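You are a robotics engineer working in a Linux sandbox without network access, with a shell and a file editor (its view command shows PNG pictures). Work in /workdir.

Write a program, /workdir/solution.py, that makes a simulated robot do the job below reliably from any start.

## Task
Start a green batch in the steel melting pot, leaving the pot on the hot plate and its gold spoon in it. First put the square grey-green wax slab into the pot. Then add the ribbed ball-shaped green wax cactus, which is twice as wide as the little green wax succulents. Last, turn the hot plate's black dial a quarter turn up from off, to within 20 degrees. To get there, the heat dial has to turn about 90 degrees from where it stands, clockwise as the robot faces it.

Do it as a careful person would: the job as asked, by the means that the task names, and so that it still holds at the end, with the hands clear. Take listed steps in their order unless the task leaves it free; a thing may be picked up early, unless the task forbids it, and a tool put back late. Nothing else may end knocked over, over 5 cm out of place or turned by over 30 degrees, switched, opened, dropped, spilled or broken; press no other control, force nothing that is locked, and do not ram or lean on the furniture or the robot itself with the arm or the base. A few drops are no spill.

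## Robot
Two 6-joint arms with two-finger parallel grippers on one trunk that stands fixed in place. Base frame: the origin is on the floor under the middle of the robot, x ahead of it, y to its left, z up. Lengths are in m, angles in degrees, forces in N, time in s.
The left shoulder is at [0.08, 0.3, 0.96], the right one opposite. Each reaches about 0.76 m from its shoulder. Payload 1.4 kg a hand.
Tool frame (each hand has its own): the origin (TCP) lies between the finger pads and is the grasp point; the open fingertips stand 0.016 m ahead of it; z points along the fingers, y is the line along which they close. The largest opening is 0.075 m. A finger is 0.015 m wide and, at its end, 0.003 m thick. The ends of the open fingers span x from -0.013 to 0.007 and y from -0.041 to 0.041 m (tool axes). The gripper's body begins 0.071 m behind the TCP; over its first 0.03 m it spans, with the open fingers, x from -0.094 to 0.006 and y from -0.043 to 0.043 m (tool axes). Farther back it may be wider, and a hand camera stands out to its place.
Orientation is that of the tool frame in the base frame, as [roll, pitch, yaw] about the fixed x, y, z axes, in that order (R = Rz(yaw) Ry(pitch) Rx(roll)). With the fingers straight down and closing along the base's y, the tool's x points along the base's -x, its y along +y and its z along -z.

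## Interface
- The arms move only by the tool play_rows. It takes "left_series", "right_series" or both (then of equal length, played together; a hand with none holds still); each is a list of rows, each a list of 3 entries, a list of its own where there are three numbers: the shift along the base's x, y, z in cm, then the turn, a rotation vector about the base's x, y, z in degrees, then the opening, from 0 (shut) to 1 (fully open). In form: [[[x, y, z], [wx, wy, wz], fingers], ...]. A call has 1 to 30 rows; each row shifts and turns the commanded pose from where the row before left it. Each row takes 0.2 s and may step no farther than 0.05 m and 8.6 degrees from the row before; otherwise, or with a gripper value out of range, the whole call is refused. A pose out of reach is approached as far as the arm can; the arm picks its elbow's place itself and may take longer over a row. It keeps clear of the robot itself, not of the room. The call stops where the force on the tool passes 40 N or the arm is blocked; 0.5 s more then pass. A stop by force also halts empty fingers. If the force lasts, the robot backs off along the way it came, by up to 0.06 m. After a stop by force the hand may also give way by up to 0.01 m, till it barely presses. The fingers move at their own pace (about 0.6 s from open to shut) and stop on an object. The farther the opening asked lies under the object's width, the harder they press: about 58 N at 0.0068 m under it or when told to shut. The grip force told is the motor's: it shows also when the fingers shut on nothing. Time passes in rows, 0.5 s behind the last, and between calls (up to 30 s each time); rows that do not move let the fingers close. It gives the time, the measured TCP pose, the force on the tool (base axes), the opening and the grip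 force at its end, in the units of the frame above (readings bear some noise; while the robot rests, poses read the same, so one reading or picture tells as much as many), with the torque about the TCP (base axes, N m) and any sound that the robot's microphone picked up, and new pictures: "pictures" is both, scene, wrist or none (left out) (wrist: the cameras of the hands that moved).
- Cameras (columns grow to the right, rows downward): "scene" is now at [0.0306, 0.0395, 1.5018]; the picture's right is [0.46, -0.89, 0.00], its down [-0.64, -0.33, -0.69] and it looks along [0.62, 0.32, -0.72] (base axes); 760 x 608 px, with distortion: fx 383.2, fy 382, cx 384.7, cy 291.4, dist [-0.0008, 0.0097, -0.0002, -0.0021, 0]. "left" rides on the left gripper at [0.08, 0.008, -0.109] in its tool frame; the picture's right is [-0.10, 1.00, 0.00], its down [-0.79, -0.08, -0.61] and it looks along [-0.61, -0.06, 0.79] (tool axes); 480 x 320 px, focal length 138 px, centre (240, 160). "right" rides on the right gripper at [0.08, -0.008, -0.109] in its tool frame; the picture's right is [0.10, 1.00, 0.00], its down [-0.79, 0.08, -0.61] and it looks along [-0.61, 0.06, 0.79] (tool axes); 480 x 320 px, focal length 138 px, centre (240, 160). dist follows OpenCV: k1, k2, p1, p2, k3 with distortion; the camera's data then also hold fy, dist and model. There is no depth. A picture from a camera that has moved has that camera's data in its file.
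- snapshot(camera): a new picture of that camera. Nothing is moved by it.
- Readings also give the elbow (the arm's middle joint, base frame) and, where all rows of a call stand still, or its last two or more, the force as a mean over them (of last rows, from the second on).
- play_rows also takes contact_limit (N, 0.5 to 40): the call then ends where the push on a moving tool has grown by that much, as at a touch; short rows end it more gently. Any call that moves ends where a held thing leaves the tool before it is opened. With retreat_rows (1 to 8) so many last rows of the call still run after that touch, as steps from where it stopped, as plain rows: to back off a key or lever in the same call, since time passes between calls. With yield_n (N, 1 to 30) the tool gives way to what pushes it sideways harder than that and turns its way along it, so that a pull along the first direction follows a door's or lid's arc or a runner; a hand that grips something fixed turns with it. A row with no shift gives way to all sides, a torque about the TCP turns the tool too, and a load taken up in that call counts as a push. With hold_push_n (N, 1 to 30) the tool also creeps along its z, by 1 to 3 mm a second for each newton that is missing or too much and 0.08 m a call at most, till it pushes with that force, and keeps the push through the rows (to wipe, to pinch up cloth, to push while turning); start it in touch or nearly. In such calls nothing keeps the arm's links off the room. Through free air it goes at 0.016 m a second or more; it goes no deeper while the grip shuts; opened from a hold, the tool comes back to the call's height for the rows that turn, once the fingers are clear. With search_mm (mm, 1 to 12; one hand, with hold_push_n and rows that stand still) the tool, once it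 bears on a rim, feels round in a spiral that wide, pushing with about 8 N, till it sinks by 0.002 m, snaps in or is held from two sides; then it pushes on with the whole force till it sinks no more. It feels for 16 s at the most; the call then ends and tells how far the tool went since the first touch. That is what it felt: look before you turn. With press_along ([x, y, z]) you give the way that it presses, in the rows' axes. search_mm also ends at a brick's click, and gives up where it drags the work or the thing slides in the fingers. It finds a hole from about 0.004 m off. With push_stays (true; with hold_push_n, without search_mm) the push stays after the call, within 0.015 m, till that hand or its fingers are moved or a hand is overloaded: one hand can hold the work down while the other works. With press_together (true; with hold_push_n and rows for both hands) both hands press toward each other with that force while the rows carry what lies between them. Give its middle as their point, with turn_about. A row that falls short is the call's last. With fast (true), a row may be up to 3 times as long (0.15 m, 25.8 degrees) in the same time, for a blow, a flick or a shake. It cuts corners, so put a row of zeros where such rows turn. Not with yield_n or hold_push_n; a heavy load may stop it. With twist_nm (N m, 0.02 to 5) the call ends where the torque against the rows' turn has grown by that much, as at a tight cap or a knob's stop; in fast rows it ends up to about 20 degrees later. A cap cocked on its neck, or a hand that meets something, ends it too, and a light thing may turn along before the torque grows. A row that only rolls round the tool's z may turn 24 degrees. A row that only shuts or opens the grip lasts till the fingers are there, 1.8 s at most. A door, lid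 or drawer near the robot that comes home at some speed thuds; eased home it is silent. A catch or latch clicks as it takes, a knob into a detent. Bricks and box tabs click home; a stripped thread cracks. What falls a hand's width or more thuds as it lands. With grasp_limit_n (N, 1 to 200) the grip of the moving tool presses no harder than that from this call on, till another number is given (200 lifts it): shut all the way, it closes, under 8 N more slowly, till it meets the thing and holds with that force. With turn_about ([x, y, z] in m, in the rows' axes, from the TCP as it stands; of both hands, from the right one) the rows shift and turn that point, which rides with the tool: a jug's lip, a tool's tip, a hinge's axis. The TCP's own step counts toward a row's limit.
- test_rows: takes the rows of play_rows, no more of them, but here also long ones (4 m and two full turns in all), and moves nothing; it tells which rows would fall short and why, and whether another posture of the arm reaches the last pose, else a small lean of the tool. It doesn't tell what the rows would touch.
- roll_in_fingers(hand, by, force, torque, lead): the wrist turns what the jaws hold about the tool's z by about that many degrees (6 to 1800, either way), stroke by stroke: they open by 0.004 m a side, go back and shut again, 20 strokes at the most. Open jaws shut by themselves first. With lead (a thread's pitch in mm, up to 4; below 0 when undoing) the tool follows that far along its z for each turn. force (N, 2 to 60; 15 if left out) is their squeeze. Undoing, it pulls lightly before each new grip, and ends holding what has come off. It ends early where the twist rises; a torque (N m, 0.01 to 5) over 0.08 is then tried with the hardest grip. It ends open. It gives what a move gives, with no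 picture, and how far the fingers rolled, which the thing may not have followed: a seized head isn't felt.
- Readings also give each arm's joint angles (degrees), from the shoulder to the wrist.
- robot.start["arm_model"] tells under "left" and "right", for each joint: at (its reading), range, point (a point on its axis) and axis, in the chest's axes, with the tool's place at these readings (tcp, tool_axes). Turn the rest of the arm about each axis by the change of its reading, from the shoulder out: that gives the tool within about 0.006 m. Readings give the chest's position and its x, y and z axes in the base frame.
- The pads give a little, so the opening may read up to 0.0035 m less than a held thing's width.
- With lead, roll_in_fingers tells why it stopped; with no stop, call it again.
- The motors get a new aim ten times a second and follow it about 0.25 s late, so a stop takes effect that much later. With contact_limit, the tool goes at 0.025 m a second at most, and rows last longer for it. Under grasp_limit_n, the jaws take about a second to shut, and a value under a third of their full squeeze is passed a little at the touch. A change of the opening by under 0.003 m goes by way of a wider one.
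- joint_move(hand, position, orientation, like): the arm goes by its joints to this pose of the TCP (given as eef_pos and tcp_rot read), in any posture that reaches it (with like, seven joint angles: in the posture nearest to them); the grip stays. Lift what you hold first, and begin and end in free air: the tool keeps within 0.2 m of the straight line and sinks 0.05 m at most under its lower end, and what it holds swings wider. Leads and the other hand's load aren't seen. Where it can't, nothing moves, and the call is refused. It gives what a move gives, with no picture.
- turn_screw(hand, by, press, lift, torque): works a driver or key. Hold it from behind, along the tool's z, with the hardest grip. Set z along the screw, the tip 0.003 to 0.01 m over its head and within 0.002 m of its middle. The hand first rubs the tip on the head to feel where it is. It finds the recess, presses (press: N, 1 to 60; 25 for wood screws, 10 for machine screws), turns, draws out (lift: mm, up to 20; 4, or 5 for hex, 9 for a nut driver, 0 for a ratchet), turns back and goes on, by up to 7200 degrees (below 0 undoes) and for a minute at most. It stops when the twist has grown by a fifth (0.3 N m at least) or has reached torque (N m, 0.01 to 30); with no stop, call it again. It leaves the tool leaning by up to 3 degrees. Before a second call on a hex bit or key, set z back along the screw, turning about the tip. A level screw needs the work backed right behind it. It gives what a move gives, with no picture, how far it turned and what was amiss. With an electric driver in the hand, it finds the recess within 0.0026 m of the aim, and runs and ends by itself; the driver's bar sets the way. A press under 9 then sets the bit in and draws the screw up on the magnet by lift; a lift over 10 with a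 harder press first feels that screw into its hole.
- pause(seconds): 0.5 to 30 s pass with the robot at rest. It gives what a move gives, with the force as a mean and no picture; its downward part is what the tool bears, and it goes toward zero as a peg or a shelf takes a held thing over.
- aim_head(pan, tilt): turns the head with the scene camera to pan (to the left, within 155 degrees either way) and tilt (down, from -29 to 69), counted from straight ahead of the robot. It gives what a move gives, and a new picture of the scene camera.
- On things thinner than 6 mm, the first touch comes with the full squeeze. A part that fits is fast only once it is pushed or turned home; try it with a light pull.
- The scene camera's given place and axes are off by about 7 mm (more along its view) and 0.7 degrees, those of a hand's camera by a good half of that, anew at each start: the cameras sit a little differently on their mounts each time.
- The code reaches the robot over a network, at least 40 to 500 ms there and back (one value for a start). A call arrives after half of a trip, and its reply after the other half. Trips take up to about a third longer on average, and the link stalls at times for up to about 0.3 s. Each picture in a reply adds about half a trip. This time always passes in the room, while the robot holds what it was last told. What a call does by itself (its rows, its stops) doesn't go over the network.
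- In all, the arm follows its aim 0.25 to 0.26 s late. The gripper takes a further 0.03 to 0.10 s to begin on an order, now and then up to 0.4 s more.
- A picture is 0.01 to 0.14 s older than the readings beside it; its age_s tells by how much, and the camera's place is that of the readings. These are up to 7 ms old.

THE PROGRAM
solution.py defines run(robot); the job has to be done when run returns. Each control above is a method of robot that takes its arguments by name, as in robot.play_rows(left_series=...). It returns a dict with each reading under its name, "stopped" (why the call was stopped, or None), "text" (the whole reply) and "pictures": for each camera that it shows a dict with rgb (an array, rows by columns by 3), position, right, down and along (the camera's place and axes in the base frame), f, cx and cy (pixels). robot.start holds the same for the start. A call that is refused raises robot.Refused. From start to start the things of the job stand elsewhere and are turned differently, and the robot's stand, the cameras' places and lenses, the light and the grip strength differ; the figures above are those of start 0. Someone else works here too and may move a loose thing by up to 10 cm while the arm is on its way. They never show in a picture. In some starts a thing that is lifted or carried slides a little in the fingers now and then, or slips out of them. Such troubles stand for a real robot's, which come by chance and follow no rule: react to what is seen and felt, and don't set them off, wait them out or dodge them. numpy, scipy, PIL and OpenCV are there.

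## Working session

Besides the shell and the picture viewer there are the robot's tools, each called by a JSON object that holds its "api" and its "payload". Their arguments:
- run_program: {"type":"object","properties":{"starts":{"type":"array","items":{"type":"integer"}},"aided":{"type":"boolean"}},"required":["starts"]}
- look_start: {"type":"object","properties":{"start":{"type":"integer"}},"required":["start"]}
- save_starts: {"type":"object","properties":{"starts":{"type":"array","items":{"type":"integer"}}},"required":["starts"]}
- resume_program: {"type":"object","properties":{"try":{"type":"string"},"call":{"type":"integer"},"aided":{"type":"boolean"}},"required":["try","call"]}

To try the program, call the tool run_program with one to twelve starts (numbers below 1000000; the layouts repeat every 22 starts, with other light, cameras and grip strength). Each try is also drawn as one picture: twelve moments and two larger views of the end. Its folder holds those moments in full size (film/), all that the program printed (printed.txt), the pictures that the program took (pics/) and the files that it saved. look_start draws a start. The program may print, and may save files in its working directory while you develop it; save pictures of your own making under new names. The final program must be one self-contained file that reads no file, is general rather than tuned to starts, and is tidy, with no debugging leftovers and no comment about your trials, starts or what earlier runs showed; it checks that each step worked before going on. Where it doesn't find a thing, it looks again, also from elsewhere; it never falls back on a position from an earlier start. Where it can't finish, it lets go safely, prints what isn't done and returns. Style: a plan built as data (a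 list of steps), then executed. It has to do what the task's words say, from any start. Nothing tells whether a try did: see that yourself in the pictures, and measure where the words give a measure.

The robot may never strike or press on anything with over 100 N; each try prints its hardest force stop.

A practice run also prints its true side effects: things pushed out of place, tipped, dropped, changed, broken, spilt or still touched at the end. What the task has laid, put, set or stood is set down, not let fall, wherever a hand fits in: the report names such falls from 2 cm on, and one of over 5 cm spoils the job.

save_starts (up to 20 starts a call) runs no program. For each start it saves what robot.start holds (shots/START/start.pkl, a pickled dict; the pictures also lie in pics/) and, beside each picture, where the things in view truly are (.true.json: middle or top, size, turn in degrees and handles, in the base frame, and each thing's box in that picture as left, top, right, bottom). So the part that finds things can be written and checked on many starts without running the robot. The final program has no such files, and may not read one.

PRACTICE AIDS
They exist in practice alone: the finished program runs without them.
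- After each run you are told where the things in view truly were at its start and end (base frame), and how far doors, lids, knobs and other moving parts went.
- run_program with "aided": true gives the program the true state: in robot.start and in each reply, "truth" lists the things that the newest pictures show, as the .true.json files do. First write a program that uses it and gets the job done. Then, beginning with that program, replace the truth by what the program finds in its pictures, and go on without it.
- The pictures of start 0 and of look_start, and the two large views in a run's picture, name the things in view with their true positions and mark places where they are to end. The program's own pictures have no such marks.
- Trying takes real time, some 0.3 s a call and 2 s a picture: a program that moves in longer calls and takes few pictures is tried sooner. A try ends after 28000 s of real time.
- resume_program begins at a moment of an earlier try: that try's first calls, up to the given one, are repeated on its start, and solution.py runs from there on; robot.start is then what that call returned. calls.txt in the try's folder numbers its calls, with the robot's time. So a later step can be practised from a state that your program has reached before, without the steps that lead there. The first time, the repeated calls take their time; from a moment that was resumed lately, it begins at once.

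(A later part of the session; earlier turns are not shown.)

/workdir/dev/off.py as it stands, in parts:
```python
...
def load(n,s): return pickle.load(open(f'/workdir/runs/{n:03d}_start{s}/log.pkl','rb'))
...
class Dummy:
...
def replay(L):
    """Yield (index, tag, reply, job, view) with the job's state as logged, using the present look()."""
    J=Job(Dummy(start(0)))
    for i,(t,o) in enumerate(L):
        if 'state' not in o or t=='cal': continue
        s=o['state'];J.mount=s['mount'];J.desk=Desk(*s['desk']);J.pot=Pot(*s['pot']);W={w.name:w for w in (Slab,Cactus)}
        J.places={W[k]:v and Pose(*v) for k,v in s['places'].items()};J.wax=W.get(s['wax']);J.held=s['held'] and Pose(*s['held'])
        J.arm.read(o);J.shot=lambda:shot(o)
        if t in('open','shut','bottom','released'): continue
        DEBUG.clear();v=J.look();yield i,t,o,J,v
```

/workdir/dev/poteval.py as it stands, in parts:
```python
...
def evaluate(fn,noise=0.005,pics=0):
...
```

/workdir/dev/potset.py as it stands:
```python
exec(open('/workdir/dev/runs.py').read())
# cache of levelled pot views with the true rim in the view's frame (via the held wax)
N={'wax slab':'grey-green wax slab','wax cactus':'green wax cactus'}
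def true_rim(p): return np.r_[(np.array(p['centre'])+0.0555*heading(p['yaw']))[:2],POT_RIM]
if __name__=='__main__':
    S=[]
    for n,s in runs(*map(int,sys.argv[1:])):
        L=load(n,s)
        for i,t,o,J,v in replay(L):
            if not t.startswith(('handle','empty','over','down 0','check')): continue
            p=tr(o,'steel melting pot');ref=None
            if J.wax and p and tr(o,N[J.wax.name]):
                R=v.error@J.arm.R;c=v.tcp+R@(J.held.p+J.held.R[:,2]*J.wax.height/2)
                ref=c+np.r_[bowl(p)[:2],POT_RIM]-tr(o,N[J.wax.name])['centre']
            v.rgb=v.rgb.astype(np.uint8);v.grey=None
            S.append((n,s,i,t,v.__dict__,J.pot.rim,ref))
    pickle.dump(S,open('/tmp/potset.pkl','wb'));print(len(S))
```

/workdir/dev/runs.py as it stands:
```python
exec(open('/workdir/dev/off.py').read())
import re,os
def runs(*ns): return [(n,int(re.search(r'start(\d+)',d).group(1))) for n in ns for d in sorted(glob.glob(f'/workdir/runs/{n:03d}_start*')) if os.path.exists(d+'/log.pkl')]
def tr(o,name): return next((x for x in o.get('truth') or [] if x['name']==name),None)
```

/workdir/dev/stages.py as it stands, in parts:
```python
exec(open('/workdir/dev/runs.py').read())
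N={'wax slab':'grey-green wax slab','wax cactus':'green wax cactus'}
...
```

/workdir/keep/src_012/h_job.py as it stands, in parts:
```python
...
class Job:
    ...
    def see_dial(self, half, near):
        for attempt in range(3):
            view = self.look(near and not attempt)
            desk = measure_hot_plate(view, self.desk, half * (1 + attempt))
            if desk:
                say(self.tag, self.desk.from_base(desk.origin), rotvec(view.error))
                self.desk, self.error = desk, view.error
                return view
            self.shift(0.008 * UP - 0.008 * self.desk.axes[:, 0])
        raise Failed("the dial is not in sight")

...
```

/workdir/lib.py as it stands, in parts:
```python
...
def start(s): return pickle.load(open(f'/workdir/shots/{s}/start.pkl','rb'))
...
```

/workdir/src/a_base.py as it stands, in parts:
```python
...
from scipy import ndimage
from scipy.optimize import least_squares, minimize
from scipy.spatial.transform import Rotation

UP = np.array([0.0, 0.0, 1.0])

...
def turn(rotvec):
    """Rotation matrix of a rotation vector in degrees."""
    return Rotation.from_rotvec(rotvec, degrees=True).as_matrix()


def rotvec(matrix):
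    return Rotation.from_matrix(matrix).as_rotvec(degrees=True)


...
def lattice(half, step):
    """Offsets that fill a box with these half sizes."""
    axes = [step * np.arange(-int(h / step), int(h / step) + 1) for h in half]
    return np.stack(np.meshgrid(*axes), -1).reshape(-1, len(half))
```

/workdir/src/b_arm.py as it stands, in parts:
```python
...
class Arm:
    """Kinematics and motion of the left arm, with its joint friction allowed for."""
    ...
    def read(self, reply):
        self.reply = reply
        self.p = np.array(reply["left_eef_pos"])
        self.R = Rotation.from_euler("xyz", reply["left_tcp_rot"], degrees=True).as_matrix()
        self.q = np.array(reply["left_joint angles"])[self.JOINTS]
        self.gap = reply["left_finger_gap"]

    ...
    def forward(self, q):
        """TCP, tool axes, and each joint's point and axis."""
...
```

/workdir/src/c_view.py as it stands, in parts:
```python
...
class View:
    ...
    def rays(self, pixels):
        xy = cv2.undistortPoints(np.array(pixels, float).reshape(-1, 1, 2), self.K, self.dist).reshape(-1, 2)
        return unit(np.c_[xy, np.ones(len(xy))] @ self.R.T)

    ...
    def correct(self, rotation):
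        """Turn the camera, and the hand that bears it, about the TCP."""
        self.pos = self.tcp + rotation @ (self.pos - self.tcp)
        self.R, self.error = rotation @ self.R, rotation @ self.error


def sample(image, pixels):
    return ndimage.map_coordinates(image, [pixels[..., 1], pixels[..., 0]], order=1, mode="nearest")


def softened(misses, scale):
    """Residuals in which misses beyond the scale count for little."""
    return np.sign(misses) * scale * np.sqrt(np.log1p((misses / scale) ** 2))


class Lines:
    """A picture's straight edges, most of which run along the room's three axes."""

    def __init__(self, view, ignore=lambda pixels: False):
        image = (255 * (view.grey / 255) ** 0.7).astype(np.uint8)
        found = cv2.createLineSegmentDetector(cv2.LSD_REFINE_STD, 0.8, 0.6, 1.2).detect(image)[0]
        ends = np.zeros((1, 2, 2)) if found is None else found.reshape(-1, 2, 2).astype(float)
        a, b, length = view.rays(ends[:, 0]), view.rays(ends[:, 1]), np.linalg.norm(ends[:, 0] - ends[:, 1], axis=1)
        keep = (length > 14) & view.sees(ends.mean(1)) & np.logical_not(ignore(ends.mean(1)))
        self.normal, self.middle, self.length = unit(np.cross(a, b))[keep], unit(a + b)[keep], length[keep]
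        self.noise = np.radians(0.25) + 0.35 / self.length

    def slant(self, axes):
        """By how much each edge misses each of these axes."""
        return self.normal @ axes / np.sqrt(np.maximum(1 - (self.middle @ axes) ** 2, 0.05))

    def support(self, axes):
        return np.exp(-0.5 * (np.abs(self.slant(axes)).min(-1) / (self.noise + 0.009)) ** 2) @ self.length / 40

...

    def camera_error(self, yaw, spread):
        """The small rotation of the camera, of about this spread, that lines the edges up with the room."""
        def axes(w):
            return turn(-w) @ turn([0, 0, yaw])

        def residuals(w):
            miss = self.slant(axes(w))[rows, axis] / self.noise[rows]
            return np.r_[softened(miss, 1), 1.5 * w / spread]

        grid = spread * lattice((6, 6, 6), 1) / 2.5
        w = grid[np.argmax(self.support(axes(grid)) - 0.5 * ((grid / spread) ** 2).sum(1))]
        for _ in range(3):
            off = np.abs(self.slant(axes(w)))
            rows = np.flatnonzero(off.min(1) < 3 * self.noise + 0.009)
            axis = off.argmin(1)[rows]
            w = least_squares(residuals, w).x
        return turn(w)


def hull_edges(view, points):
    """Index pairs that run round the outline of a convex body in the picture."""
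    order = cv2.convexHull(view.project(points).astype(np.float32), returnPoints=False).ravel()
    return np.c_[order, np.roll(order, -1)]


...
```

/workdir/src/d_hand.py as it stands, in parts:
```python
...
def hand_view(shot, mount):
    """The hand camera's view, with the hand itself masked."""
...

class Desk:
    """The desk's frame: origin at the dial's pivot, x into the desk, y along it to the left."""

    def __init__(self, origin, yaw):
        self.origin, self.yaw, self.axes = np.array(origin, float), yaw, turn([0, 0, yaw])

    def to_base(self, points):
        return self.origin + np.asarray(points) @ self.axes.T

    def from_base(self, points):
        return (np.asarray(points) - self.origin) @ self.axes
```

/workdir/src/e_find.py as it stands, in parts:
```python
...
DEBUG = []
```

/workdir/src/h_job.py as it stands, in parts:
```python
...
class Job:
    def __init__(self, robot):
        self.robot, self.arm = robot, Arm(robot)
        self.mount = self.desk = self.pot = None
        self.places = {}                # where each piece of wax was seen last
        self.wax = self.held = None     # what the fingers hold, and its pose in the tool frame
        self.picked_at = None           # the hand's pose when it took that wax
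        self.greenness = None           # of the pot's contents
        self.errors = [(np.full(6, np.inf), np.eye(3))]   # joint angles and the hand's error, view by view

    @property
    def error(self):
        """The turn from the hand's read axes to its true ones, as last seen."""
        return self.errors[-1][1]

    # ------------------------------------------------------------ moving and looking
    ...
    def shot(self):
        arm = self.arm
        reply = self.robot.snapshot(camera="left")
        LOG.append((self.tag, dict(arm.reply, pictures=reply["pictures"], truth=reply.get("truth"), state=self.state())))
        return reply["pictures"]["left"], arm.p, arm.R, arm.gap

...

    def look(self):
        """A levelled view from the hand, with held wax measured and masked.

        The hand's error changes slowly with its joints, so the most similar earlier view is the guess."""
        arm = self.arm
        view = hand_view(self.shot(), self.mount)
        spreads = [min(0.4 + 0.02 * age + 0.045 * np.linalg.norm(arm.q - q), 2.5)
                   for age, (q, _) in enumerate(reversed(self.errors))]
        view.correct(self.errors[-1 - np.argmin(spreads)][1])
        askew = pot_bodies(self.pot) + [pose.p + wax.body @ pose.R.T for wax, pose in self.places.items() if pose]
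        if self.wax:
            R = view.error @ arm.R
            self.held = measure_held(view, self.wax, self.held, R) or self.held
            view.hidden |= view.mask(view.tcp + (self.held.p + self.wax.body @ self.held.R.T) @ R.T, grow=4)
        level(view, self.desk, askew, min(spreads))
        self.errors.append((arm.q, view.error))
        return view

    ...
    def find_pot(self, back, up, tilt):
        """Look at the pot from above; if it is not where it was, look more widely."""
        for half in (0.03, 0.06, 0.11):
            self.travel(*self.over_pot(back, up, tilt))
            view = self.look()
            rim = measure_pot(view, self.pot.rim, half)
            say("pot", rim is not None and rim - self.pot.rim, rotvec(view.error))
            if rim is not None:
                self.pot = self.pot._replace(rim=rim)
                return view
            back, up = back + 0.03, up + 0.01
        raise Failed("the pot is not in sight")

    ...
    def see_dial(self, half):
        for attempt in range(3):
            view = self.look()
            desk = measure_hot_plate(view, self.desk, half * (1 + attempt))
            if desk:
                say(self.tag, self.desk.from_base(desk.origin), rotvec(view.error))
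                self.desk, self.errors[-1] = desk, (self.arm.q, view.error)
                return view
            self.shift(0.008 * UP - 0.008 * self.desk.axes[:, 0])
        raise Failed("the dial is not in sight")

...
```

View /tmp/a.png

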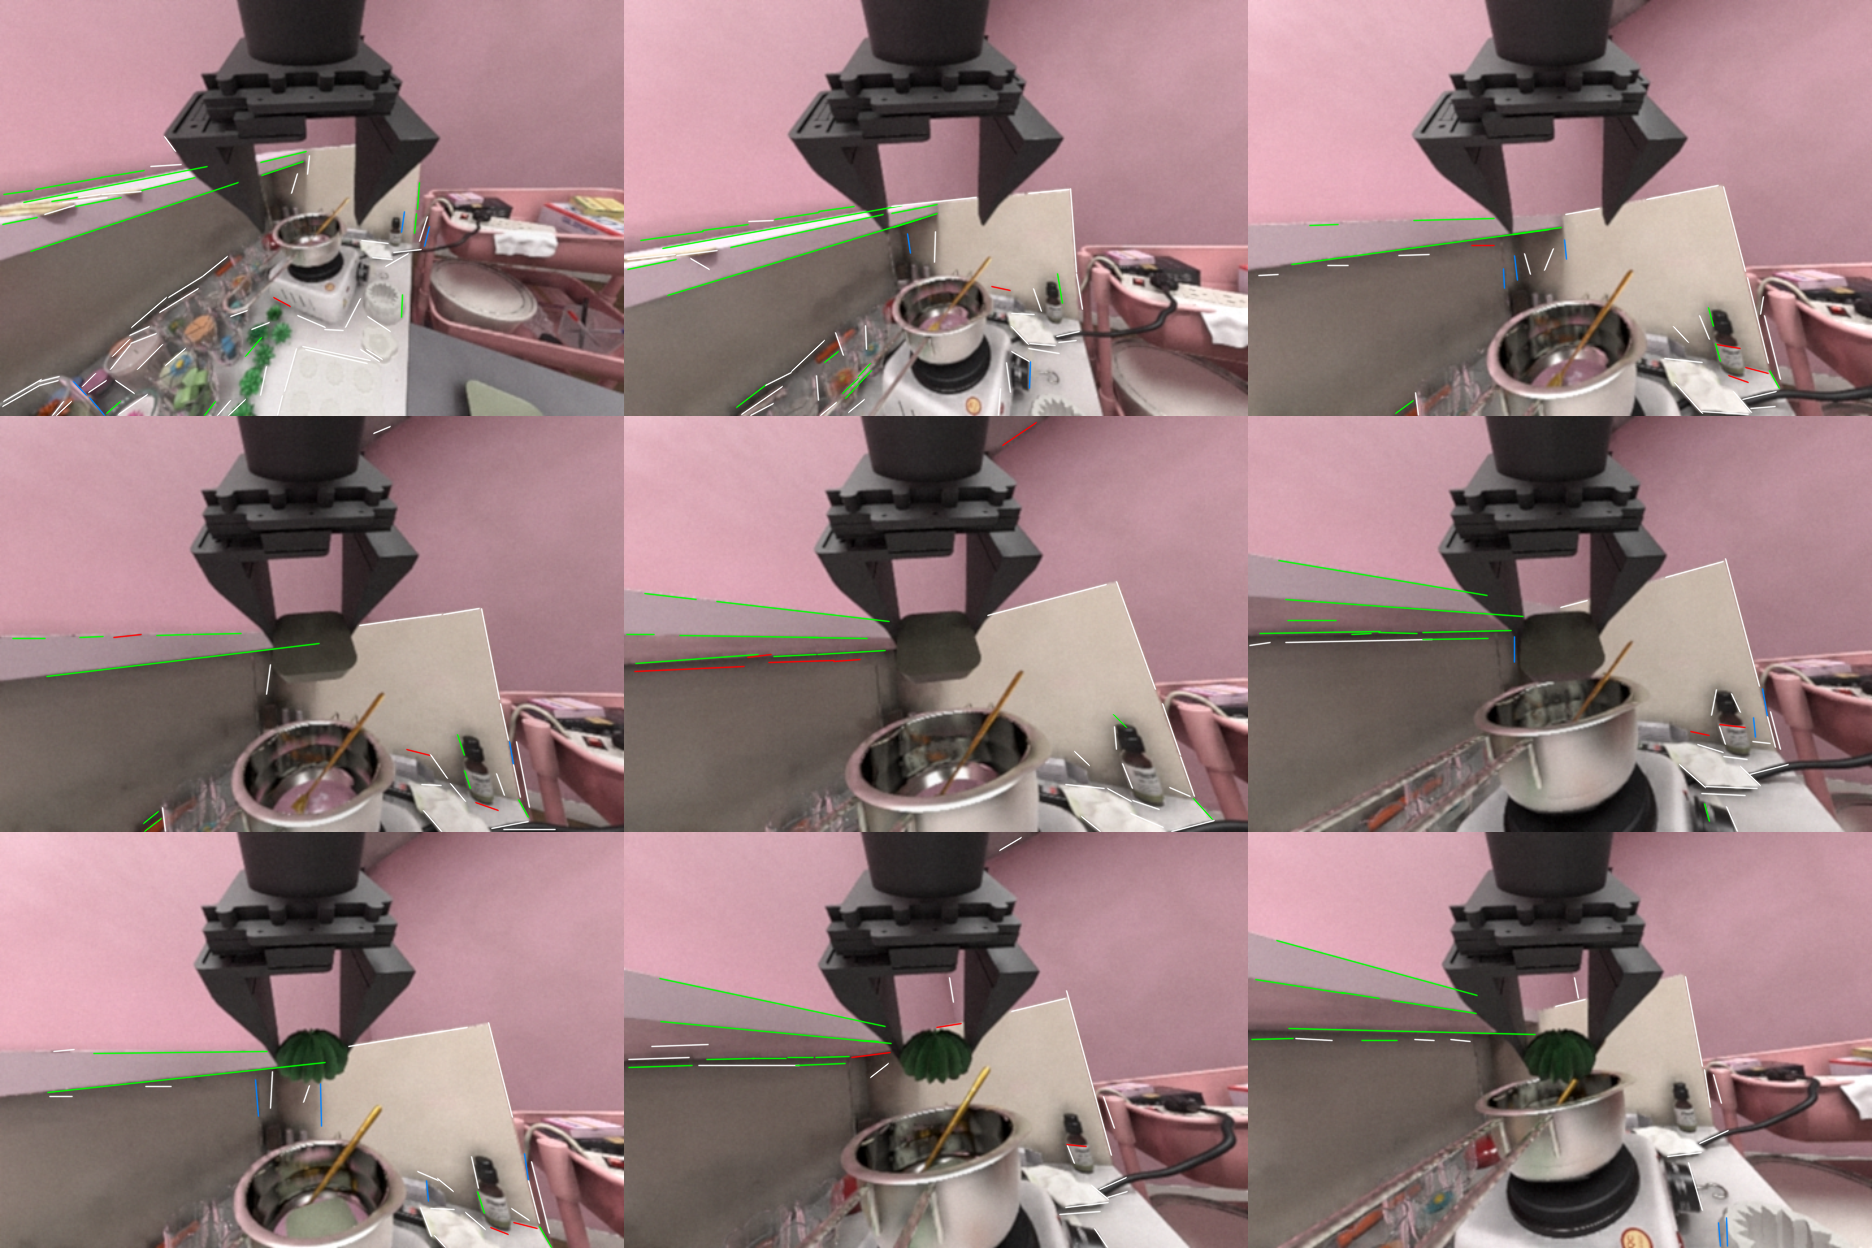

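```bash
cd /workdir; cat > dev/lineset.py <<'E'
exec(open('/workdir/dev/runs.py').read())
# cache of the edges in every hand view, in the read (uncorrected) orientation
out=[]
_level=level
def level(view,desk,askew,spread):
    global keep
    mask=sum(view.mask(b,grow=6) for b in askew);corner=desk.to_base([-0.12,-0.22,0])-view.pos
    ln=Lines(view,lambda px:(sample(mask,px)>0)|(np.cross(corner,view.rays(px))[:,2]<0))
    keep=dict(normal=ln.normal@view.error,middle=ln.middle@view.error,length=ln.length,noise=ln.noise)
    _level(view,desk,askew,spread)
for n,s in runs(*map(int,sys.argv[1:])):
    L=load(n,s);V=[]
    for i,t,o,J,v in replay(L):
        if t in('half','trouble'): continue
        V.append((i,t,J.arm.q.copy(),J.desk.yaw,keep,rotvec(v.error),J.arm.R.copy()))
    out.append((n,s,V))
pickle.dump(out,open('/tmp/lineset.pkl','wb'))
E
time python dev/lineset.py 16 17 18; cat > /tmp/t4.py <<'E'
exec(open('/workdir/dev/runs.py').read())
def mkl(k,E=np.eye(3)):
    l=Lines.__new__(Lines);l.__dict__.update(k);l.normal=l.normal@E.T;l.middle=l.middle@E.T;return l
for n,s,V in pickle.load(open('/tmp/lineset.pkl','rb')):
    print('==',n,s,V[0][3])
    for i,t,q,yaw,k,e,R in V:
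        l=mkl(k);w=rotvec(l.camera_error(yaw,3.0));sup=lambda w:l.support(turn(-w)@turn([0,0,yaw]))
        if np.linalg.norm(w-e)>1.5: print('  ',i,t,e.round(1),w.round(1),'%.1f %.1f'%(sup(e),sup(w)))
E
python /tmp/t4.py
```

```text
== 16 22 44.75
   5 pick wax slab [-0.6  2.  -0.2] [3.3 2.8 1.6] 9.7 12.0
   22 down 0.040 [-0.4  1.6 -1.3] [-1.2  1.2  1.6] 25.3 24.8
   27 check wax cactus [-0.3  1.7 -0.9] [-0.3  1.7  1.2] 18.6 18.9
   32 dial2 [ 0.1  1.4 -1.7] [-1.6 -0.8 -5.3] 12.3 14.8
== 16 23 45.5
   5 pick wax slab [-1.4 -1.5  2.1] [2.5 0.8 3.4] 15.3 17.4
   15 check wax slab [-1.2 -1.   1.1] [-1.2 -1.2 -0.4] 24.4 24.7
   31 dial2 [-1.3 -1.   0.5] [ 1.1 -1.5  1.9] 8.7 11.5
   32 dial2 [-1.3 -1.   0.5] [-0.1 -0.8  1.4] 9.2 9.9
   33 dial2 [-1.3 -1.1  0.5] [-0.2 -0.1  1.8] 8.9 10.3
   35 dial2 [-1.3 -1.1  0.5] [ 1.  -0.3  2.3] 9.4 11.3
== 16 25 44.0
   5 pick wax slab [ 2.6  0.6 -1.9] [ 0.1 -2.5 -2. ] 10.5 10.6
   8 lifted [ 2.2  0.8 -1.7] [ 3.7 -3.3 -2.2] 4.9 6.4
   32 down 0.012 [ 1.8  1.6 -0. ] [1.2 1.3 1.9] 18.9 20.1
   41 dial2 [ 2.5  1.1 -1.4] [ 2.  -0.9 -0.5] 8.6 11.1
   44 dial2 [ 2.3  0.9 -0.9] [ 3.6  2.2 -1.2] 10.6 11.1
== 16 28 45.75
   8 lifted [ 0.3  1.5 -1.8] [ 3.9  5.1 -0.5] 10.3 12.4
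   10 down 0.040 [ 2.  -0.2 -2.2] [ 1.7 -0.3  0.3] 18.2 18.4
   15 check wax slab [ 2.1  0.1 -2.5] [2.3 0.3 0.1] 20.5 20.8
   22 down 0.040 [ 2.2 -0.4 -2.1] [ 2.  -0.7 -0.4] 19.3 19.4
   23 down 0.012 [ 2.1 -0.6 -2.1] [ 1.1 -1.1  0.7] 20.1 21.9
   29 dial1 [ 3.4 -0.  -3.1] [ 1.5 -0.2 -0.1] 14.4 13.6
   30 dial2 [ 3.1  0.2 -2.7] [ 1.  -0.6 -3.4] 12.2 12.8
   35 dial2 [ 3.   0.1 -2.5] [-0.4  2.6 -2.3] 10.5 10.7
== 16 39 45.0
   5 pick wax slab [-1.5 -3.8 -2.2] [-0.2  1.1  2.3] 8.8 8.8
   8 lifted [-1.2 -4.  -2.6] [ 2.6 -2.2  0.3] 11.3 13.4
   21 over wax cactus [ 2.4 -4.3 -2.6] [ 1.2 -3.5 -2.3] 25.2 24.2
   27 check wax cactus [ 2.3 -4.3 -2.6] [ 2.4 -3.8 -0.1] 18.5 17.8
   30 dial2 [ 1.4 -4.4 -4.9] [-0.7  2.2  0.8] 9.2 9.3
   31 dial2 [ 1.5 -4.6 -4.7] [ 3.8 -3.8 -1.6] 9.6 10.9
   33 dial2 [ 1.2 -4.8 -4.5] [2.1 3.4 1.7] 5.9 8.4
   34 dial2 [ 1.1 -4.9 -4.4] [-2.6 -4.2 -4.7] 8.1 10.2
== 16 42 44.75
   4 pick wax slab [-1.7  0.9  3.6] [-0.4  2.8  4.4] 9.3 10.6
   8 lifted [-1.6  1.   3.7] [-0.1  2.   4.2] 10.4 10.8
   31 dial2 [-3.1  2.2  0.1] [-1.9  2.9  1.7] 10.1 11.2
   35 dial2 [-3.2  1.9  0.1] [-2.   1.1  1.1] 11.4 12.0
== 17 100 45.5
   3 handle [ 1.5  2.6 -1.5] [ 4.   0.3 -2.7] 16.1 19.2
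   4 handle [ 1.6  3.3 -1.8] [ 4.8  0.3 -1.7] 20.1 24.2
   5 empty [ 2.4  3.  -0.8] [ 3.8 -0.3  0.9] 11.0 16.2
   7 pick wax slab [ 3.7 -0.4 -3.5] [ 2.6 -3.1 -5.4] 9.8 12.9
   11 over wax slab [ 2.   3.1 -1.5] [ 4.9  0.2 -1.9] 9.7 15.7
   12 down 0.040 [ 1.5  4.  -1.1] [ 5.2  0.7 -1.8] 14.8 19.2
   13 down 0.012 [ 1.5  4.  -1.1] [ 5.   0.3 -0.1] 14.8 20.1
   17 check wax slab [ 2.2  3.1 -1.5] [ 4.9  0.2 -0. ] 11.1 16.9
   23 over wax cactus [ 2.3  3.3 -0.8] [ 5.2  0.3 -0.7] 10.8 17.8
   24 down 0.040 [ 1.2  3.4 -0.9] [ 4.2 -0.7  1.9] 14.1 18.5
   25 down 0.012 [ 1.1  3.5 -0.9] [4.1 0.  0.3] 14.5 17.0
   29 check wax cactus [ 2.3  3.3 -0.6] [5.1 0.5 0.7] 8.8 15.6
   31 dial1 [ 0.1  4.9 -1. ] [ 5.  -0.9 -1.3] 7.4 9.3
   32 dial2 [0.7 4.5 1.1] [ 0.2 -4.2 -3.4] 7.0 9.0
   33 dial2 [0.9 4.8 0.8] [ 1.  -2.3 -4.6] 7.5 9.2
   34 dial2 [1.  4.8 0.8] [ 5.1  0.4 -0.7] 5.3 8.6
   35 dial2 [1.2 4.8 0.8] [ 3.7 -1.  -1.8] 6.5 8.3
   36 dial2 [1.5 5.  0.7] [ 5.3 -0.7 -1.4] 6.4 11.0
   37 dial2 [ 0.   4.8 -0.9] [ 3.8 -2.  -2.9] 4.3 11.1
   38 dial2 [ 0.1  4.8 -0.9] [ 3.4 -0.8 -3. ] 7.8 11.8
   39 dial2 [ 0.   4.7 -0.9] [ 5.2 -0.9 -0.5] 6.5 11.1
   40 dial2 [ 0.1  4.7 -1. ] [ 1.7 -2.2 -4.8] 5.8 9.7
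== 18 26 44.75
   7 pick wax slab [3.1 0.8 3.8] [1.1 0.1 1.9] 18.8 17.3
   10 lifted [2.4 1.  4.2] [0.8 0.6 3.2] 16.9 16.1
   11 over wax slab [-2.2  4.4  4. ] [-2.3  3.6 -0.1] 24.2 22.8
   12 down 0.040 [-2.8  4.4  3.8] [-2.6  4.5  1.8] 18.9 18.7
   17 check wax slab [-2.5  4.4  4. ] [-2.3  3.7  0.2] 19.9 18.8
   18 pick wax cactus [-3.1  2.4  4.1] [-3.2  2.6  1.1] 39.5 37.9
   25 down 0.012 [-2.6  4.3  3.7] [-2.   4.2  2.3] 20.8 20.7
   29 check wax cactus [-2.6  4.7  4. ] [-2.7  4.5  1.9] 15.4 14.9
   32 dial2 [-2.4  3.   2. ] [ 2.6 -5.7  0.2] 7.6 11.0
   33 dial2 [-2.3  3.1  2.1] [ 2.5 -0.9  2.9] 11.4 12.3
   34 dial2 [-2.1  3.3  2.1] [2.5 0.1 2.6] 10.4 12.3
   36 dial2 [-2.1  3.4  2.3] [2.7 1.  2.5] 7.2 8.9
== 18 34 45.0
   3 handle [ 3.9  0.2 -3. ] [4.5 0.5 1.8] 17.0 16.6
   5 empty [ 5.1  0.  -2.2] [5.  0.2 1. ] 20.2 20.5
   11 over wax slab [ 5.2  0.1 -2.1] [5.1 0.4 0.6] 20.0 20.5
   12 down 0.040 [ 5.4  0.1 -2.6] [ 4.5 -0.   0.7] 26.1 25.6
   13 down 0.012 [ 5.5  0.2 -2.4] [4.4 0.2 0.1] 25.0 25.3
   17 check wax slab [ 5.   0.2 -2.1] [4.8 0.  0.2] 21.1 21.1
   23 over wax cactus [ 5.3  0.2 -1.6] [5.1 0.3 0.2] 19.6 20.6
   24 down 0.040 [ 5.2  0.3 -2.5] [ 4.5  0.3 -0.6] 24.2 24.3
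   29 check wax cactus [ 5.1  0.1 -2. ] [4.9 0.1 1.5] 20.0 22.0
   32 dial2 [ 5.4 -0.  -1.3] [-0.  -6.2  1.9] 10.8 14.6
   33 dial2 [ 5.4 -0.1 -1.1] [ 3.9 -1.9 -3.5] 10.6 12.1
   34 dial2 [ 5.7 -0.4 -1.4] [ 2.2 -3.5 -2. ] 11.4 10.5
   35 dial2 [ 5.5  0.  -1.3] [ 3.3 -1.  -3.5] 11.5 12.3
   36 dial2 [ 5.6 -0.1 -1.2] [-0.2 -5.   1.9] 9.7 12.1
   37 dial2 [ 5.7 -0.1 -1.4] [ 4.5 -1.1 -2.7] 13.3 13.5
   38 dial2 [ 5.6  0.  -1.3] [ 0.  -4.5 -1. ] 10.8 10.8
   39 dial2 [ 5.7 -0.1 -1.3] [ 2.2 -2.2 -4.5] 11.2 12.9
== 18 36 45.5
   7 pick wax slab [ 0.2 -1.1  0.2] [ 1.7 -1.2  0.9] 14.0 14.2
   25 down 0.012 [ 0.4 -1.   0.3] [-0.1 -1.1  2.1] 19.0 20.0
   31 dial1 [ 0.4 -0.9  0.2] [-4.6 -6.  -0.1] 16.5 19.6
   34 dial2 [ 0.4 -1.  -0.1] [-1.  -2.5  0. ] 11.1 11.9
   36 dial2 [ 0.5 -1.  -0.1] [ 0.  -1.7 -2.3] 12.7 13.9
   37 dial2 [ 0.5 -0.9 -0.1] [-2.9 -3.4  1.2] 11.1 15.0
== 18 37 45.0
   7 pick wax slab [-1.1 -3.1 -1. ] [2.4 1.  1.7] 11.9 13.8
   10 lifted [-1.3 -2.6 -0.8] [ 0.4 -0.9  0.2] 10.6 12.0
   11 over wax slab [ 0.  -2.7 -1.5] [-0.3 -2.7  0.5] 20.7 21.4
== 18 38 45.5
   6 pick wax slab [4.3 1.4 2.8] [ 3.6 -0.   1.1] 17.0 16.5
   10 lifted [4.6 0.9 2.4] [3.2 0.2 1.1] 13.5 13.8
   12 down 0.040 [-0.8  4.6  3.8] [-1.1  3.9 -1.2] 13.7 14.1
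   13 down 0.012 [-0.5  4.9  3.8] [0.3 4.9 0.5] 13.7 14.0
   17 check wax slab [-0.4  4.6  2.8] [-0.6  4.4  1. ] 28.8 28.8
   30 dial0 [2.  2.6 2.5] [1.4 0.6 1.2] 26.6 21.9
   32 dial2 [1.5 3.3 1.9] [-0.3  3.3  0.4] 11.5 11.7
   33 dial2 [1.5 3.2 1.9] [-3.7  2.2 -1. ] 7.0 10.7
   34 dial2 [1.3 3.3 2.1] [-2.6  1.7 -1.7] 12.3 13.2
   36 dial2 [1.2 3.5 2.1] [-0.   3.4  1.2] 12.1 11.5
== 18 40 45.5
   6 pick wax slab [-2.9  0.3  1. ] [-1.4  0.9  1.7] 13.2 12.5
   7 pick wax slab [-2.6  0.5  0.8] [2.  0.3 3.1] 12.8 14.9
   23 over wax cactus [-1.2 -0.5 -1.2] [-1.5 -0.3  2.5] 18.1 20.2
== 18 41 45.5
   4 handle [ 1.8  2.6 -1.6] [2.2 2.7 0.1] 33.2 32.6
   6 pick wax slab [ 3.3  0.9 -1.7] [ 1.2 -0.3 -2.8] 8.6 8.7
   7 pick wax slab [ 2.2  1.7 -1.6] [ 0.8  1.4 -2.5] 15.0 15.7
   10 lifted [ 3.1  1.  -1.6] [ 0.7  1.7 -1.9] 9.8 10.5
   17 check wax slab [ 1.9  2.7 -1.5] [2.3 2.7 0.7] 30.0 30.2
   24 down 0.040 [ 1.7  2.8 -1.4] [1.4 2.8 0.2] 20.9 21.2
   25 down 0.012 [ 1.6  2.8 -1.4] [0.6 2.2 1.9] 19.0 19.7
   31 dial1 [ 2.3  2.4 -0.8] [-3.8 -3.9 -0.1] 16.7 21.9
   32 dial2 [ 2.6  2.6 -1.4] [-0.7 -0.2  1.5] 13.2 14.9
   34 dial2 [ 2.5  2.4 -1.2] [-3.6 -2.7  0.8] 11.0 12.6
   35 dial2 [ 2.5  2.4 -1.2] [-3.  -3.5  0.9] 11.4 14.4
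   36 dial2 [ 2.6  2.2 -1.4] [-2.1 -3.7  0.4] 12.1 14.8
   37 dial2 [ 2.5  2.1 -1.6] [-3.1 -2.1  0.4] 12.1 16.2
   38 dial2 [ 2.5  2.2 -1.4] [-1.2 -0.4  0.1] 11.6 14.5
== 18 61 44.5
   3 handle [ 1.3 -4.9 -1.7] [ 1.2 -5.1 -3.9] 23.5 25.1
   6 pick wax slab [-0.3 -4.1 -2.5] [-0.5  0.1 -0.4] 9.9 10.3
   7 pick wax slab [-1.  -4.2 -2.6] [-0.3 -0.7  0.4] 9.6 8.6
   10 lifted [-0.3 -3.9 -2.6] [ 0.   0.3 -2. ] 9.0 8.9
   12 down 0.040 [ 2.3 -3.6 -2.9] [ 1.2 -3.1  1.3] 19.3 19.3
   19 pick wax cactus [ 4.7 -4.  -5.2] [ 2.7 -5.9 -4.9] 30.1 30.0
   25 down 0.012 [ 3.3 -5.2 -3.4] [-2.8 -0.9 -1. ] 12.1 9.3
   32 dial2 [ 1.5 -4.6 -3.3] [-0.4 -0.8 -2.1] 9.8 9.3
   33 dial2 [ 1.7 -4.8 -3.4] [-0.4 -0.9  1.1] 12.4 10.8
   34 dial2 [ 1.9 -4.8 -3.6] [ 3.8 -3.5 -1.1] 11.9 11.6
   36 dial2 [ 2.1 -4.9 -3.6] [-2.  -1.2 -3.4] 11.4 10.2
   37 dial2 [ 2.  -5.1 -3.6] [-3.6 -7.1  1.2] 10.1 11.7
real	0m33.924s
user	0m33.723s
sys	0m0.745s
```

```bash
cd /workdir; cat > /tmp/t5.py <<'E'
exec(open('/workdir/dev/runs.py').read())
arm=Arm(Dummy(start(0)))
for n,s,V in pickle.load(open('/tmp/lineset.pkl','rb')):
    if s==100: continue
    res=[]
    for name,basis in [('const',lambda A,R:np.eye(3)),('tool',lambda A,R:R),('z+tool',lambda A,R:np.c_[UP,R]),('joints',lambda A,R:A[[0,1,4,5]].T),('joints+tool',lambda A,R:np.c_[A[[0,1,4]].T,R])]:
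        B=[];y=[]
        for i,t,q,yaw,k,e,R in V:
            if t in('dial2',): continue
            B.append(basis(arm.forward(q)[3],R));y.append(e)
        B=np.vstack(B);y=np.concatenate(y);d=np.linalg.solve(B.T@B+np.eye(B.shape[1])*.04,B.T@y);r=(y-B@d).reshape(-1,3)
        res.append('%s %.2f/%.1f'%(name,np.sqrt((r**2).sum(1).mean()),np.linalg.norm(r,axis=1).max()))
        if name=='joints': dj=d
    print(n,s,' | '.join(res),dj.round(1))
E
python /tmp/t5.py
```

```text
16 22 const 0.96/1.8 | tool 0.71/1.7 | z+tool 0.70/1.6 | joints 0.54/1.1 | joints+tool 0.53/1.1 [-0.2  1.4 -1.7 -0.3]
16 23 const 0.66/1.1 | tool 0.55/1.1 | z+tool 0.53/1.2 | joints 0.39/0.7 | joints+tool 0.39/0.7 [-1.  -1.3 -0.7  1. ]
16 25 const 1.15/1.6 | tool 0.89/1.7 | z+tool 0.83/1.9 | joints 0.62/1.0 | joints+tool 0.62/1.0 [ 1.4  2.1  1.3 -0.8]
16 28 const 1.36/2.3 | tool 1.05/2.8 | z+tool 1.01/2.8 | joints 1.07/3.0 | joints+tool 1.00/2.7 [-0.4  0.5 -0.8 -3.1]
16 39 const 1.77/3.1 | tool 1.28/1.9 | z+tool 1.18/2.0 | joints 0.92/2.8 | joints+tool 0.86/2.4 [ 0.4 -4.5 -0.3 -2.8]
16 42 const 1.77/3.0 | tool 1.40/3.0 | z+tool 1.38/3.0 | joints 1.20/3.2 | joints+tool 1.15/3.2 [-0.7  1.1 -1.9  3.3]
18 26 const 2.45/5.2 | tool 1.18/2.5 | z+tool 1.15/2.5 | joints 0.87/1.6 | joints+tool 0.85/1.6 [0.7 3.3 1.4 5.1]
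18 34 const 1.59/2.8 | tool 0.96/1.7 | z+tool 0.94/1.7 | joints 0.87/1.5 | joints+tool 0.84/1.4 [ 1.   0.9  1.8 -4.6]
18 36 const 0.58/1.5 | tool 0.58/1.2 | z+tool 0.57/1.2 | joints 0.59/1.2 | joints+tool 0.57/1.2 [-0.2 -1.1  0.2 -0.5]
18 37 const 0.76/1.0 | tool 0.94/1.4 | z+tool 0.69/0.9 | joints 0.54/0.7 | joints+tool 0.50/0.6 [ 0.7 -2.8 -0.  -0.6]
18 38 const 2.49/5.3 | tool 1.54/3.9 | z+tool 1.49/4.1 | joints 0.76/1.1 | joints+tool 0.70/1.0 [0.9 4.2 2.3 3.2]
18 40 const 1.38/2.2 | tool 0.87/1.2 | z+tool 0.68/1.0 | joints 0.58/1.0 | joints+tool 0.52/0.9 [-1.6 -1.1 -2.9 -0.4]
18 41 const 1.38/3.3 | tool 0.87/1.9 | z+tool 0.86/1.9 | joints 0.84/1.8 | joints+tool 0.79/1.5 [ 1.6  2.7  1.4 -1. ]
18 61 const 1.79/3.4 | tool 1.67/2.9 | z+tool 1.60/2.8 | joints 1.07/2.0 | joints+tool 1.05/1.9 [ 1.1 -4.8  0.2 -2.7]
```

```bash
cd /workdir; cp -r src keep/src_018; python - <<'E'
import re
def sub(f,a,b):
    s=open(f).read();assert a in s,(f,a);open(f,'w').write(s.replace(a,b,1))
s=open('src/c_view.py').read()
i=s.index('    def camera_error');j=s.index('def hull_edges')
s=s[:i]+'''    def camera_error(self, room, guess):
        """The rotation vector, close to this guess, that lines the edges up with the room's axes."""
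        def residuals(w):
            miss = self.slant(turn(-w) @ room)[rows, axis] / self.noise[rows]
            return np.r_[softened(miss, 1), (w - guess) / 0.4]

        w = guess
        for _ in range(3):
            off = np.abs(self.slant(turn(-w) @ room))
            rows = np.flatnonzero(off.min(1) < 3 * self.noise + 0.009)
            axis = off.argmin(1)[rows]
            w = least_squares(residuals, w).x
        return w


'''+s[j:]
open('src/c_view.py','w').write(s)
sub('src/c_view.py','''        a, b, length = view.rays(ends[:, 0]), view.rays(ends[:, 1]), np.linalg.norm(ends[:, 0] - ends[:, 1], axis=1)
''','''        a, b = (view.rays(ends[:, i]) @ view.error for i in (0, 1))
        length = np.linalg.norm(ends[:, 0] - ends[:, 1], axis=1)
''')
sub('src/c_view.py','''"""A picture's straight edges, most of which run along the room's three axes."""''','''"""A picture's straight edges, in the camera's axes as read.  Most run along the room's three axes."""''')
s=open('src/d_hand.py').read()
i=s.index('def level(');j=s.index('class Desk')
s=s[:i]+'''class Leveller:
    """Finds the hand's true orientation from the room's edges.

    The joints stand some degrees off their readings.  Each view adds to the score of every
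    possible set of offsets; the three parallel joints count as one."""

    JOINTS = [0, 1, 4, 5]
    OFFSETS = lattice((3, 7, 4, 7), 1)

    def __init__(self, arm):
        self.arm = arm
        self.scores = -0.5 * np.sum((self.OFFSETS / [1.3, 3, 2, 3]) ** 2, 1)

    def errors(self):
        """The hand's error in its present posture, as a rotation vector for each set of offsets."""
        return self.OFFSETS @ self.arm.forward(self.arm.q)[3][self.JOINTS]

    def guess(self):
        return softmax(self.scores) @ self.errors()

    def level(self, view, desk, askew, learn):
        """Correct the view.  Left out are the bodies in askew and all to the right of the desk."""
        mask = sum(view.mask(body, grow=6) for body in askew)
        corner = desk.to_base([-0.12, -0.22, 0]) - view.pos

        def ignore(pixels):
            return (sample(mask, pixels) > 0) | (np.cross(corner, view.rays(pixels))[:, 2] < 0)

        lines = Lines(view, ignore)
        if learn:
            self.scores += 0.7 * lines.support(turn(-self.errors()) @ desk.axes)
        view.correct(turn(lines.camera_error(desk.axes, self.guess())) @ view.error.T)


'''+s[j:]
open('src/d_hand.py','w').write(s)
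sub('src/a_base.py','from scipy.optimize import least_squares, minimize\nfrom scipy.spatial.transform import Rotation\n','from scipy.optimize import least_squares\nfrom scipy.spatial.transform import Rotation\nfrom scipy.special import softmax\n')
sub('src/h_job.py','''        self.errors = [(np.full(6, np.inf), np.eye(3))]   # joint angles and the hand's error, view by view

    @property
    def error(self):
        """The turn from the hand's read axes to its true ones, as last seen."""
        return self.errors[-1][1]
''','''        self.leveller = Leveller(self.arm)
        self.error = np.eye(3)          # from the hand's read axes to its true ones, as last seen
''')
s=open('src/h_job.py').read()
i=s.index('    def look(self)');j=s.index('        askew = pot_bodies')
s=s[:i]+'''    def look(self, learn=True):
        """A levelled view from the hand, with held wax measured and masked."""
        arm = self.arm
        view = hand_view(self.shot(), self.mount)
        view.correct(turn(self.leveller.guess()))
'''+s[j:]
open('src/h_job.py','w').write(s)
sub('src/h_job.py','''        level(view, self.desk, askew, min(spreads))
        self.errors.append((arm.q, view.error))
''','''        self.leveller.level(view, self.desk, askew, learn)
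        self.error = view.error
''')
sub('src/h_job.py','''self.desk, self.errors[-1] = desk, (self.arm.q, view.error)''','''self.desk, self.error = desk, view.error''')
sub('src/h_job.py','''            view = self.look()
            desk = measure_hot_plate''','''            view = self.look(learn=half > 0.03)
            desk = measure_hot_plate''')
sub('dev/off.py','''        if t in('open','shut','bottom','released'): continue
        DEBUG.clear();v=J.look();''','''        if t in('open','shut','bottom','released','half','trouble'): continue
        DEBUG.clear();v=J.look(t not in('dial1','dial2'));''')
E
cat > /tmp/t6.py <<'E'
exec(open('/workdir/dev/runs.py').read())
import time
old={(n,s):{i:e for i,t,q,yaw,k,e,R in V} for n,s,V in pickle.load(open('/tmp/lineset.pkl','rb'))}
for n,s in runs(16,17,18):
    L=load(n,s);t0=time.time();d=[];out=[]
    for i,t,o,J,v in replay(L):
        e=rotvec(v.error);dd=np.linalg.norm(e-old[n,s][i]);d.append((dd,np.linalg.norm(e-J.leveller.guess())))
        if dd>1.5 and s!=100 or s==100 and t!='dial2': out.append(f'   {i} {t} {e.round(1)} old {old[n,s][i].round(1)}')
    print(n,s,'%.2fs'%((time.time()-t0)/len(d)),np.mean(d,0).round(2),np.max(d,0).round(1),(softmax(J.leveller.scores)@Leveller.OFFSETS).round(1));print('\n'.join(out))
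E
python /tmp/t6.py
```

```text
16 22 0.12s [0.53 0.3 ] [1.1 0.6] [-0.1  2.  -2.  -0.1]

16 23 0.15s [0.34 0.21] [0.8 0.4] [-1. -1. -1.  1.]

16 25 0.15s [0.43 0.27] [0.8 0.5] [ 0.7  2.   0.7 -1.3]

16 28 0.14s [0.63 0.24] [2.8 0.5] [-0.9  0.  -1.1 -3.9]
   5 pick wax slab [-0.4  0.6 -2.1] old [ 1.7  2.2 -1.2]
16 39 0.15s [0.85 0.22] [2.3 0.5] [ 0.1 -5.  -0.8 -3.8]
   29 dial1 [ 1.4 -4.8 -3.1] old [ 1.5 -3.9 -5.2]
   30 dial2 [ 1.7 -5.  -3.1] old [ 1.4 -4.4 -4.9]
   31 dial2 [ 1.7 -5.2 -3.1] old [ 1.5 -4.6 -4.7]
   33 dial2 [ 1.5 -5.  -3. ] old [ 1.2 -4.8 -4.5]
   34 dial2 [ 1.3 -4.9 -2.9] old [ 1.1 -4.9 -4.4]
16 42 0.17s [0.69 0.32] [1.2 0.6] [-0.2  2.  -2.2  3.8]

17 100 0.12s [4.43 0.23] [7.7 0.5] [-0.  1.  2. -5.]
   3 handle [ 2.1  2.1 -2.4] old [ 1.5  2.6 -1.5]
   4 handle [ 4.7  0.4 -1.8] old [ 1.6  3.3 -1.8]
   5 empty [ 5.   0.3 -0.3] old [ 2.4  3.  -0.8]
   6 pick wax slab [ 3.3 -0.6 -4. ] old [ 3.3 -0.3 -3.2]
   7 pick wax slab [ 3.2 -0.8 -4.3] old [ 3.7 -0.4 -3.5]
   10 lifted [ 2.8 -0.7 -4. ] old [ 3.2 -0.4 -3.1]
   11 over wax slab [ 5.1  0.2 -0.9] old [ 2.   3.1 -1.5]
   12 down 0.040 [ 5.2  0.4 -0.3] old [ 1.5  4.  -1.1]
   13 down 0.012 [ 5.2  0.3 -0.5] old [ 1.5  4.  -1.1]
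   17 check wax slab [ 5.1  0.2 -0.8] old [ 2.2  3.1 -1.5]
   18 pick wax cactus [ 3.4  2.2 -3.4] old [ 3.2  2.2 -3.4]
   19 pick wax cactus [ 3.2  2.1 -3.4] old [ 2.9  2.  -3.3]
   22 lifted [ 3.   2.  -3.5] old [ 2.8  2.  -3.4]
   23 over wax cactus [ 5.3  0.3 -0.7] old [ 2.3  3.3 -0.8]
   24 down 0.040 [ 5.1 -0.6 -0.6] old [ 1.2  3.4 -0.9]
   25 down 0.012 [ 5.1 -0.3 -1.1] old [ 1.1  3.5 -0.9]
   29 check wax cactus [ 5.3  0.3 -0.9] old [ 2.3  3.3 -0.6]
   30 dial0 [ 5.3  1.2 -2.1] old [ 5.2  1.3 -2. ]
   31 dial1 [ 5.6 -0.3 -1. ] old [ 0.1  4.9 -1. ]
18 26 0.16s [0.81 0.3 ] [2.2 0.7] [-0.1  4.   0.8  4.9]
   3 handle [0.3 2.1 2.2] old [-0.1  2.7  4.3]
   32 dial2 [-2.   3.5  3.5] old [-2.4  3.   2. ]
18 34 0.14s [0.91 0.24] [2.7 0.5] [ 0.4  1.   1.4 -4.6]
   5 empty [ 5.1  0.1 -0.4] old [ 5.1  0.  -2.2]
   12 down 0.040 [4.9 0.1 0. ] old [ 5.4  0.1 -2.6]
   13 down 0.012 [ 4.8  0.2 -0.5] old [ 5.5  0.2 -2.4]
   17 check wax slab [ 5.   0.2 -0.4] old [ 5.   0.2 -2.1]
18 36 0.13s [0.36 0.23] [1.  0.5] [-1.6 -1.  -0.6 -1.6]

18 37 0.13s [0.46 0.27] [1.1 0.5] [ 0. -3.  0. -1.]

18 38 0.13s [0.74 0.32] [1.6 0.6] [0.9 4.  1.9 2.9]
   3 handle [0.8 3.4 1.1] old [0.8 3.7 2.6]
   33 dial2 [0.1 3.7 2.1] old [1.5 3.2 1.9]
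18 40 0.16s [0.37 0.26] [1.1 0.5] [-1.3 -1.  -3.2 -0.3]

18 41 0.13s [0.61 0.26] [2.2 0.6] [-0.6  3.  -0.6 -2.6]
   6 pick wax slab [ 1.7  2.3 -1.9] old [ 3.3  0.9 -1.7]
   10 lifted [ 1.6  2.4 -1.9] old [ 3.1  1.  -1.6]
18 61 0.13s [0.66 0.24] [2.5 0.4] [ 0.1 -5.  -0.9 -3.9]
   6 pick wax slab [-2.3 -4.7 -3.8] old [-0.3 -4.1 -2.5]
   7 pick wax slab [-2.4 -4.6 -3.8] old [-1.  -4.2 -2.6]
   10 lifted [-2.1 -4.4 -3.9] old [-0.3 -3.9 -2.6]
```

```bash
cd /workdir; sed -i 's/txt=f.{n} {s} {i} {t} {e:.0f} {dbg\[-1\]\[0\]}.)/txt=f"{n} {s} {i} {t} {e:.0f} {np.ravel(dbg[-1:][0] if np.isscalar(dbg[-1]) else dbg[-1][0])[0]}")/' dev/poteval.py; python dev/potset.py 16 17 18; cat > /tmp/t7.py <<'E'
exec(open('/workdir/dev/poteval.py').read())
evaluate(measure_pot,pics=12)
E
python /tmp/t7.py
```

```text
144
handle      24 agree min 0.66 mean 0.80
over        29 agree min 0.50 mean 0.75 mean [-3.9  1.   0. ] sd [2.4 1.  1.5] max [7.4 2.7 4.3]
down 0.040  28 agree min 0.56 mean 0.73 mean [-4.4  1.2 -0.3] sd [2.1 1.2 1. ] max [8.  4.1 2.3]
down 0.012  27 agree min 0.43 mean 0.74 mean [-3.4  0.9 -0.9] sd [4.2 1.3 0.9] max [12.7  3.3  3.3]
check       27 agree min 0.67 mean 0.77
empty       9 agree min 0.72 mean 0.79
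```

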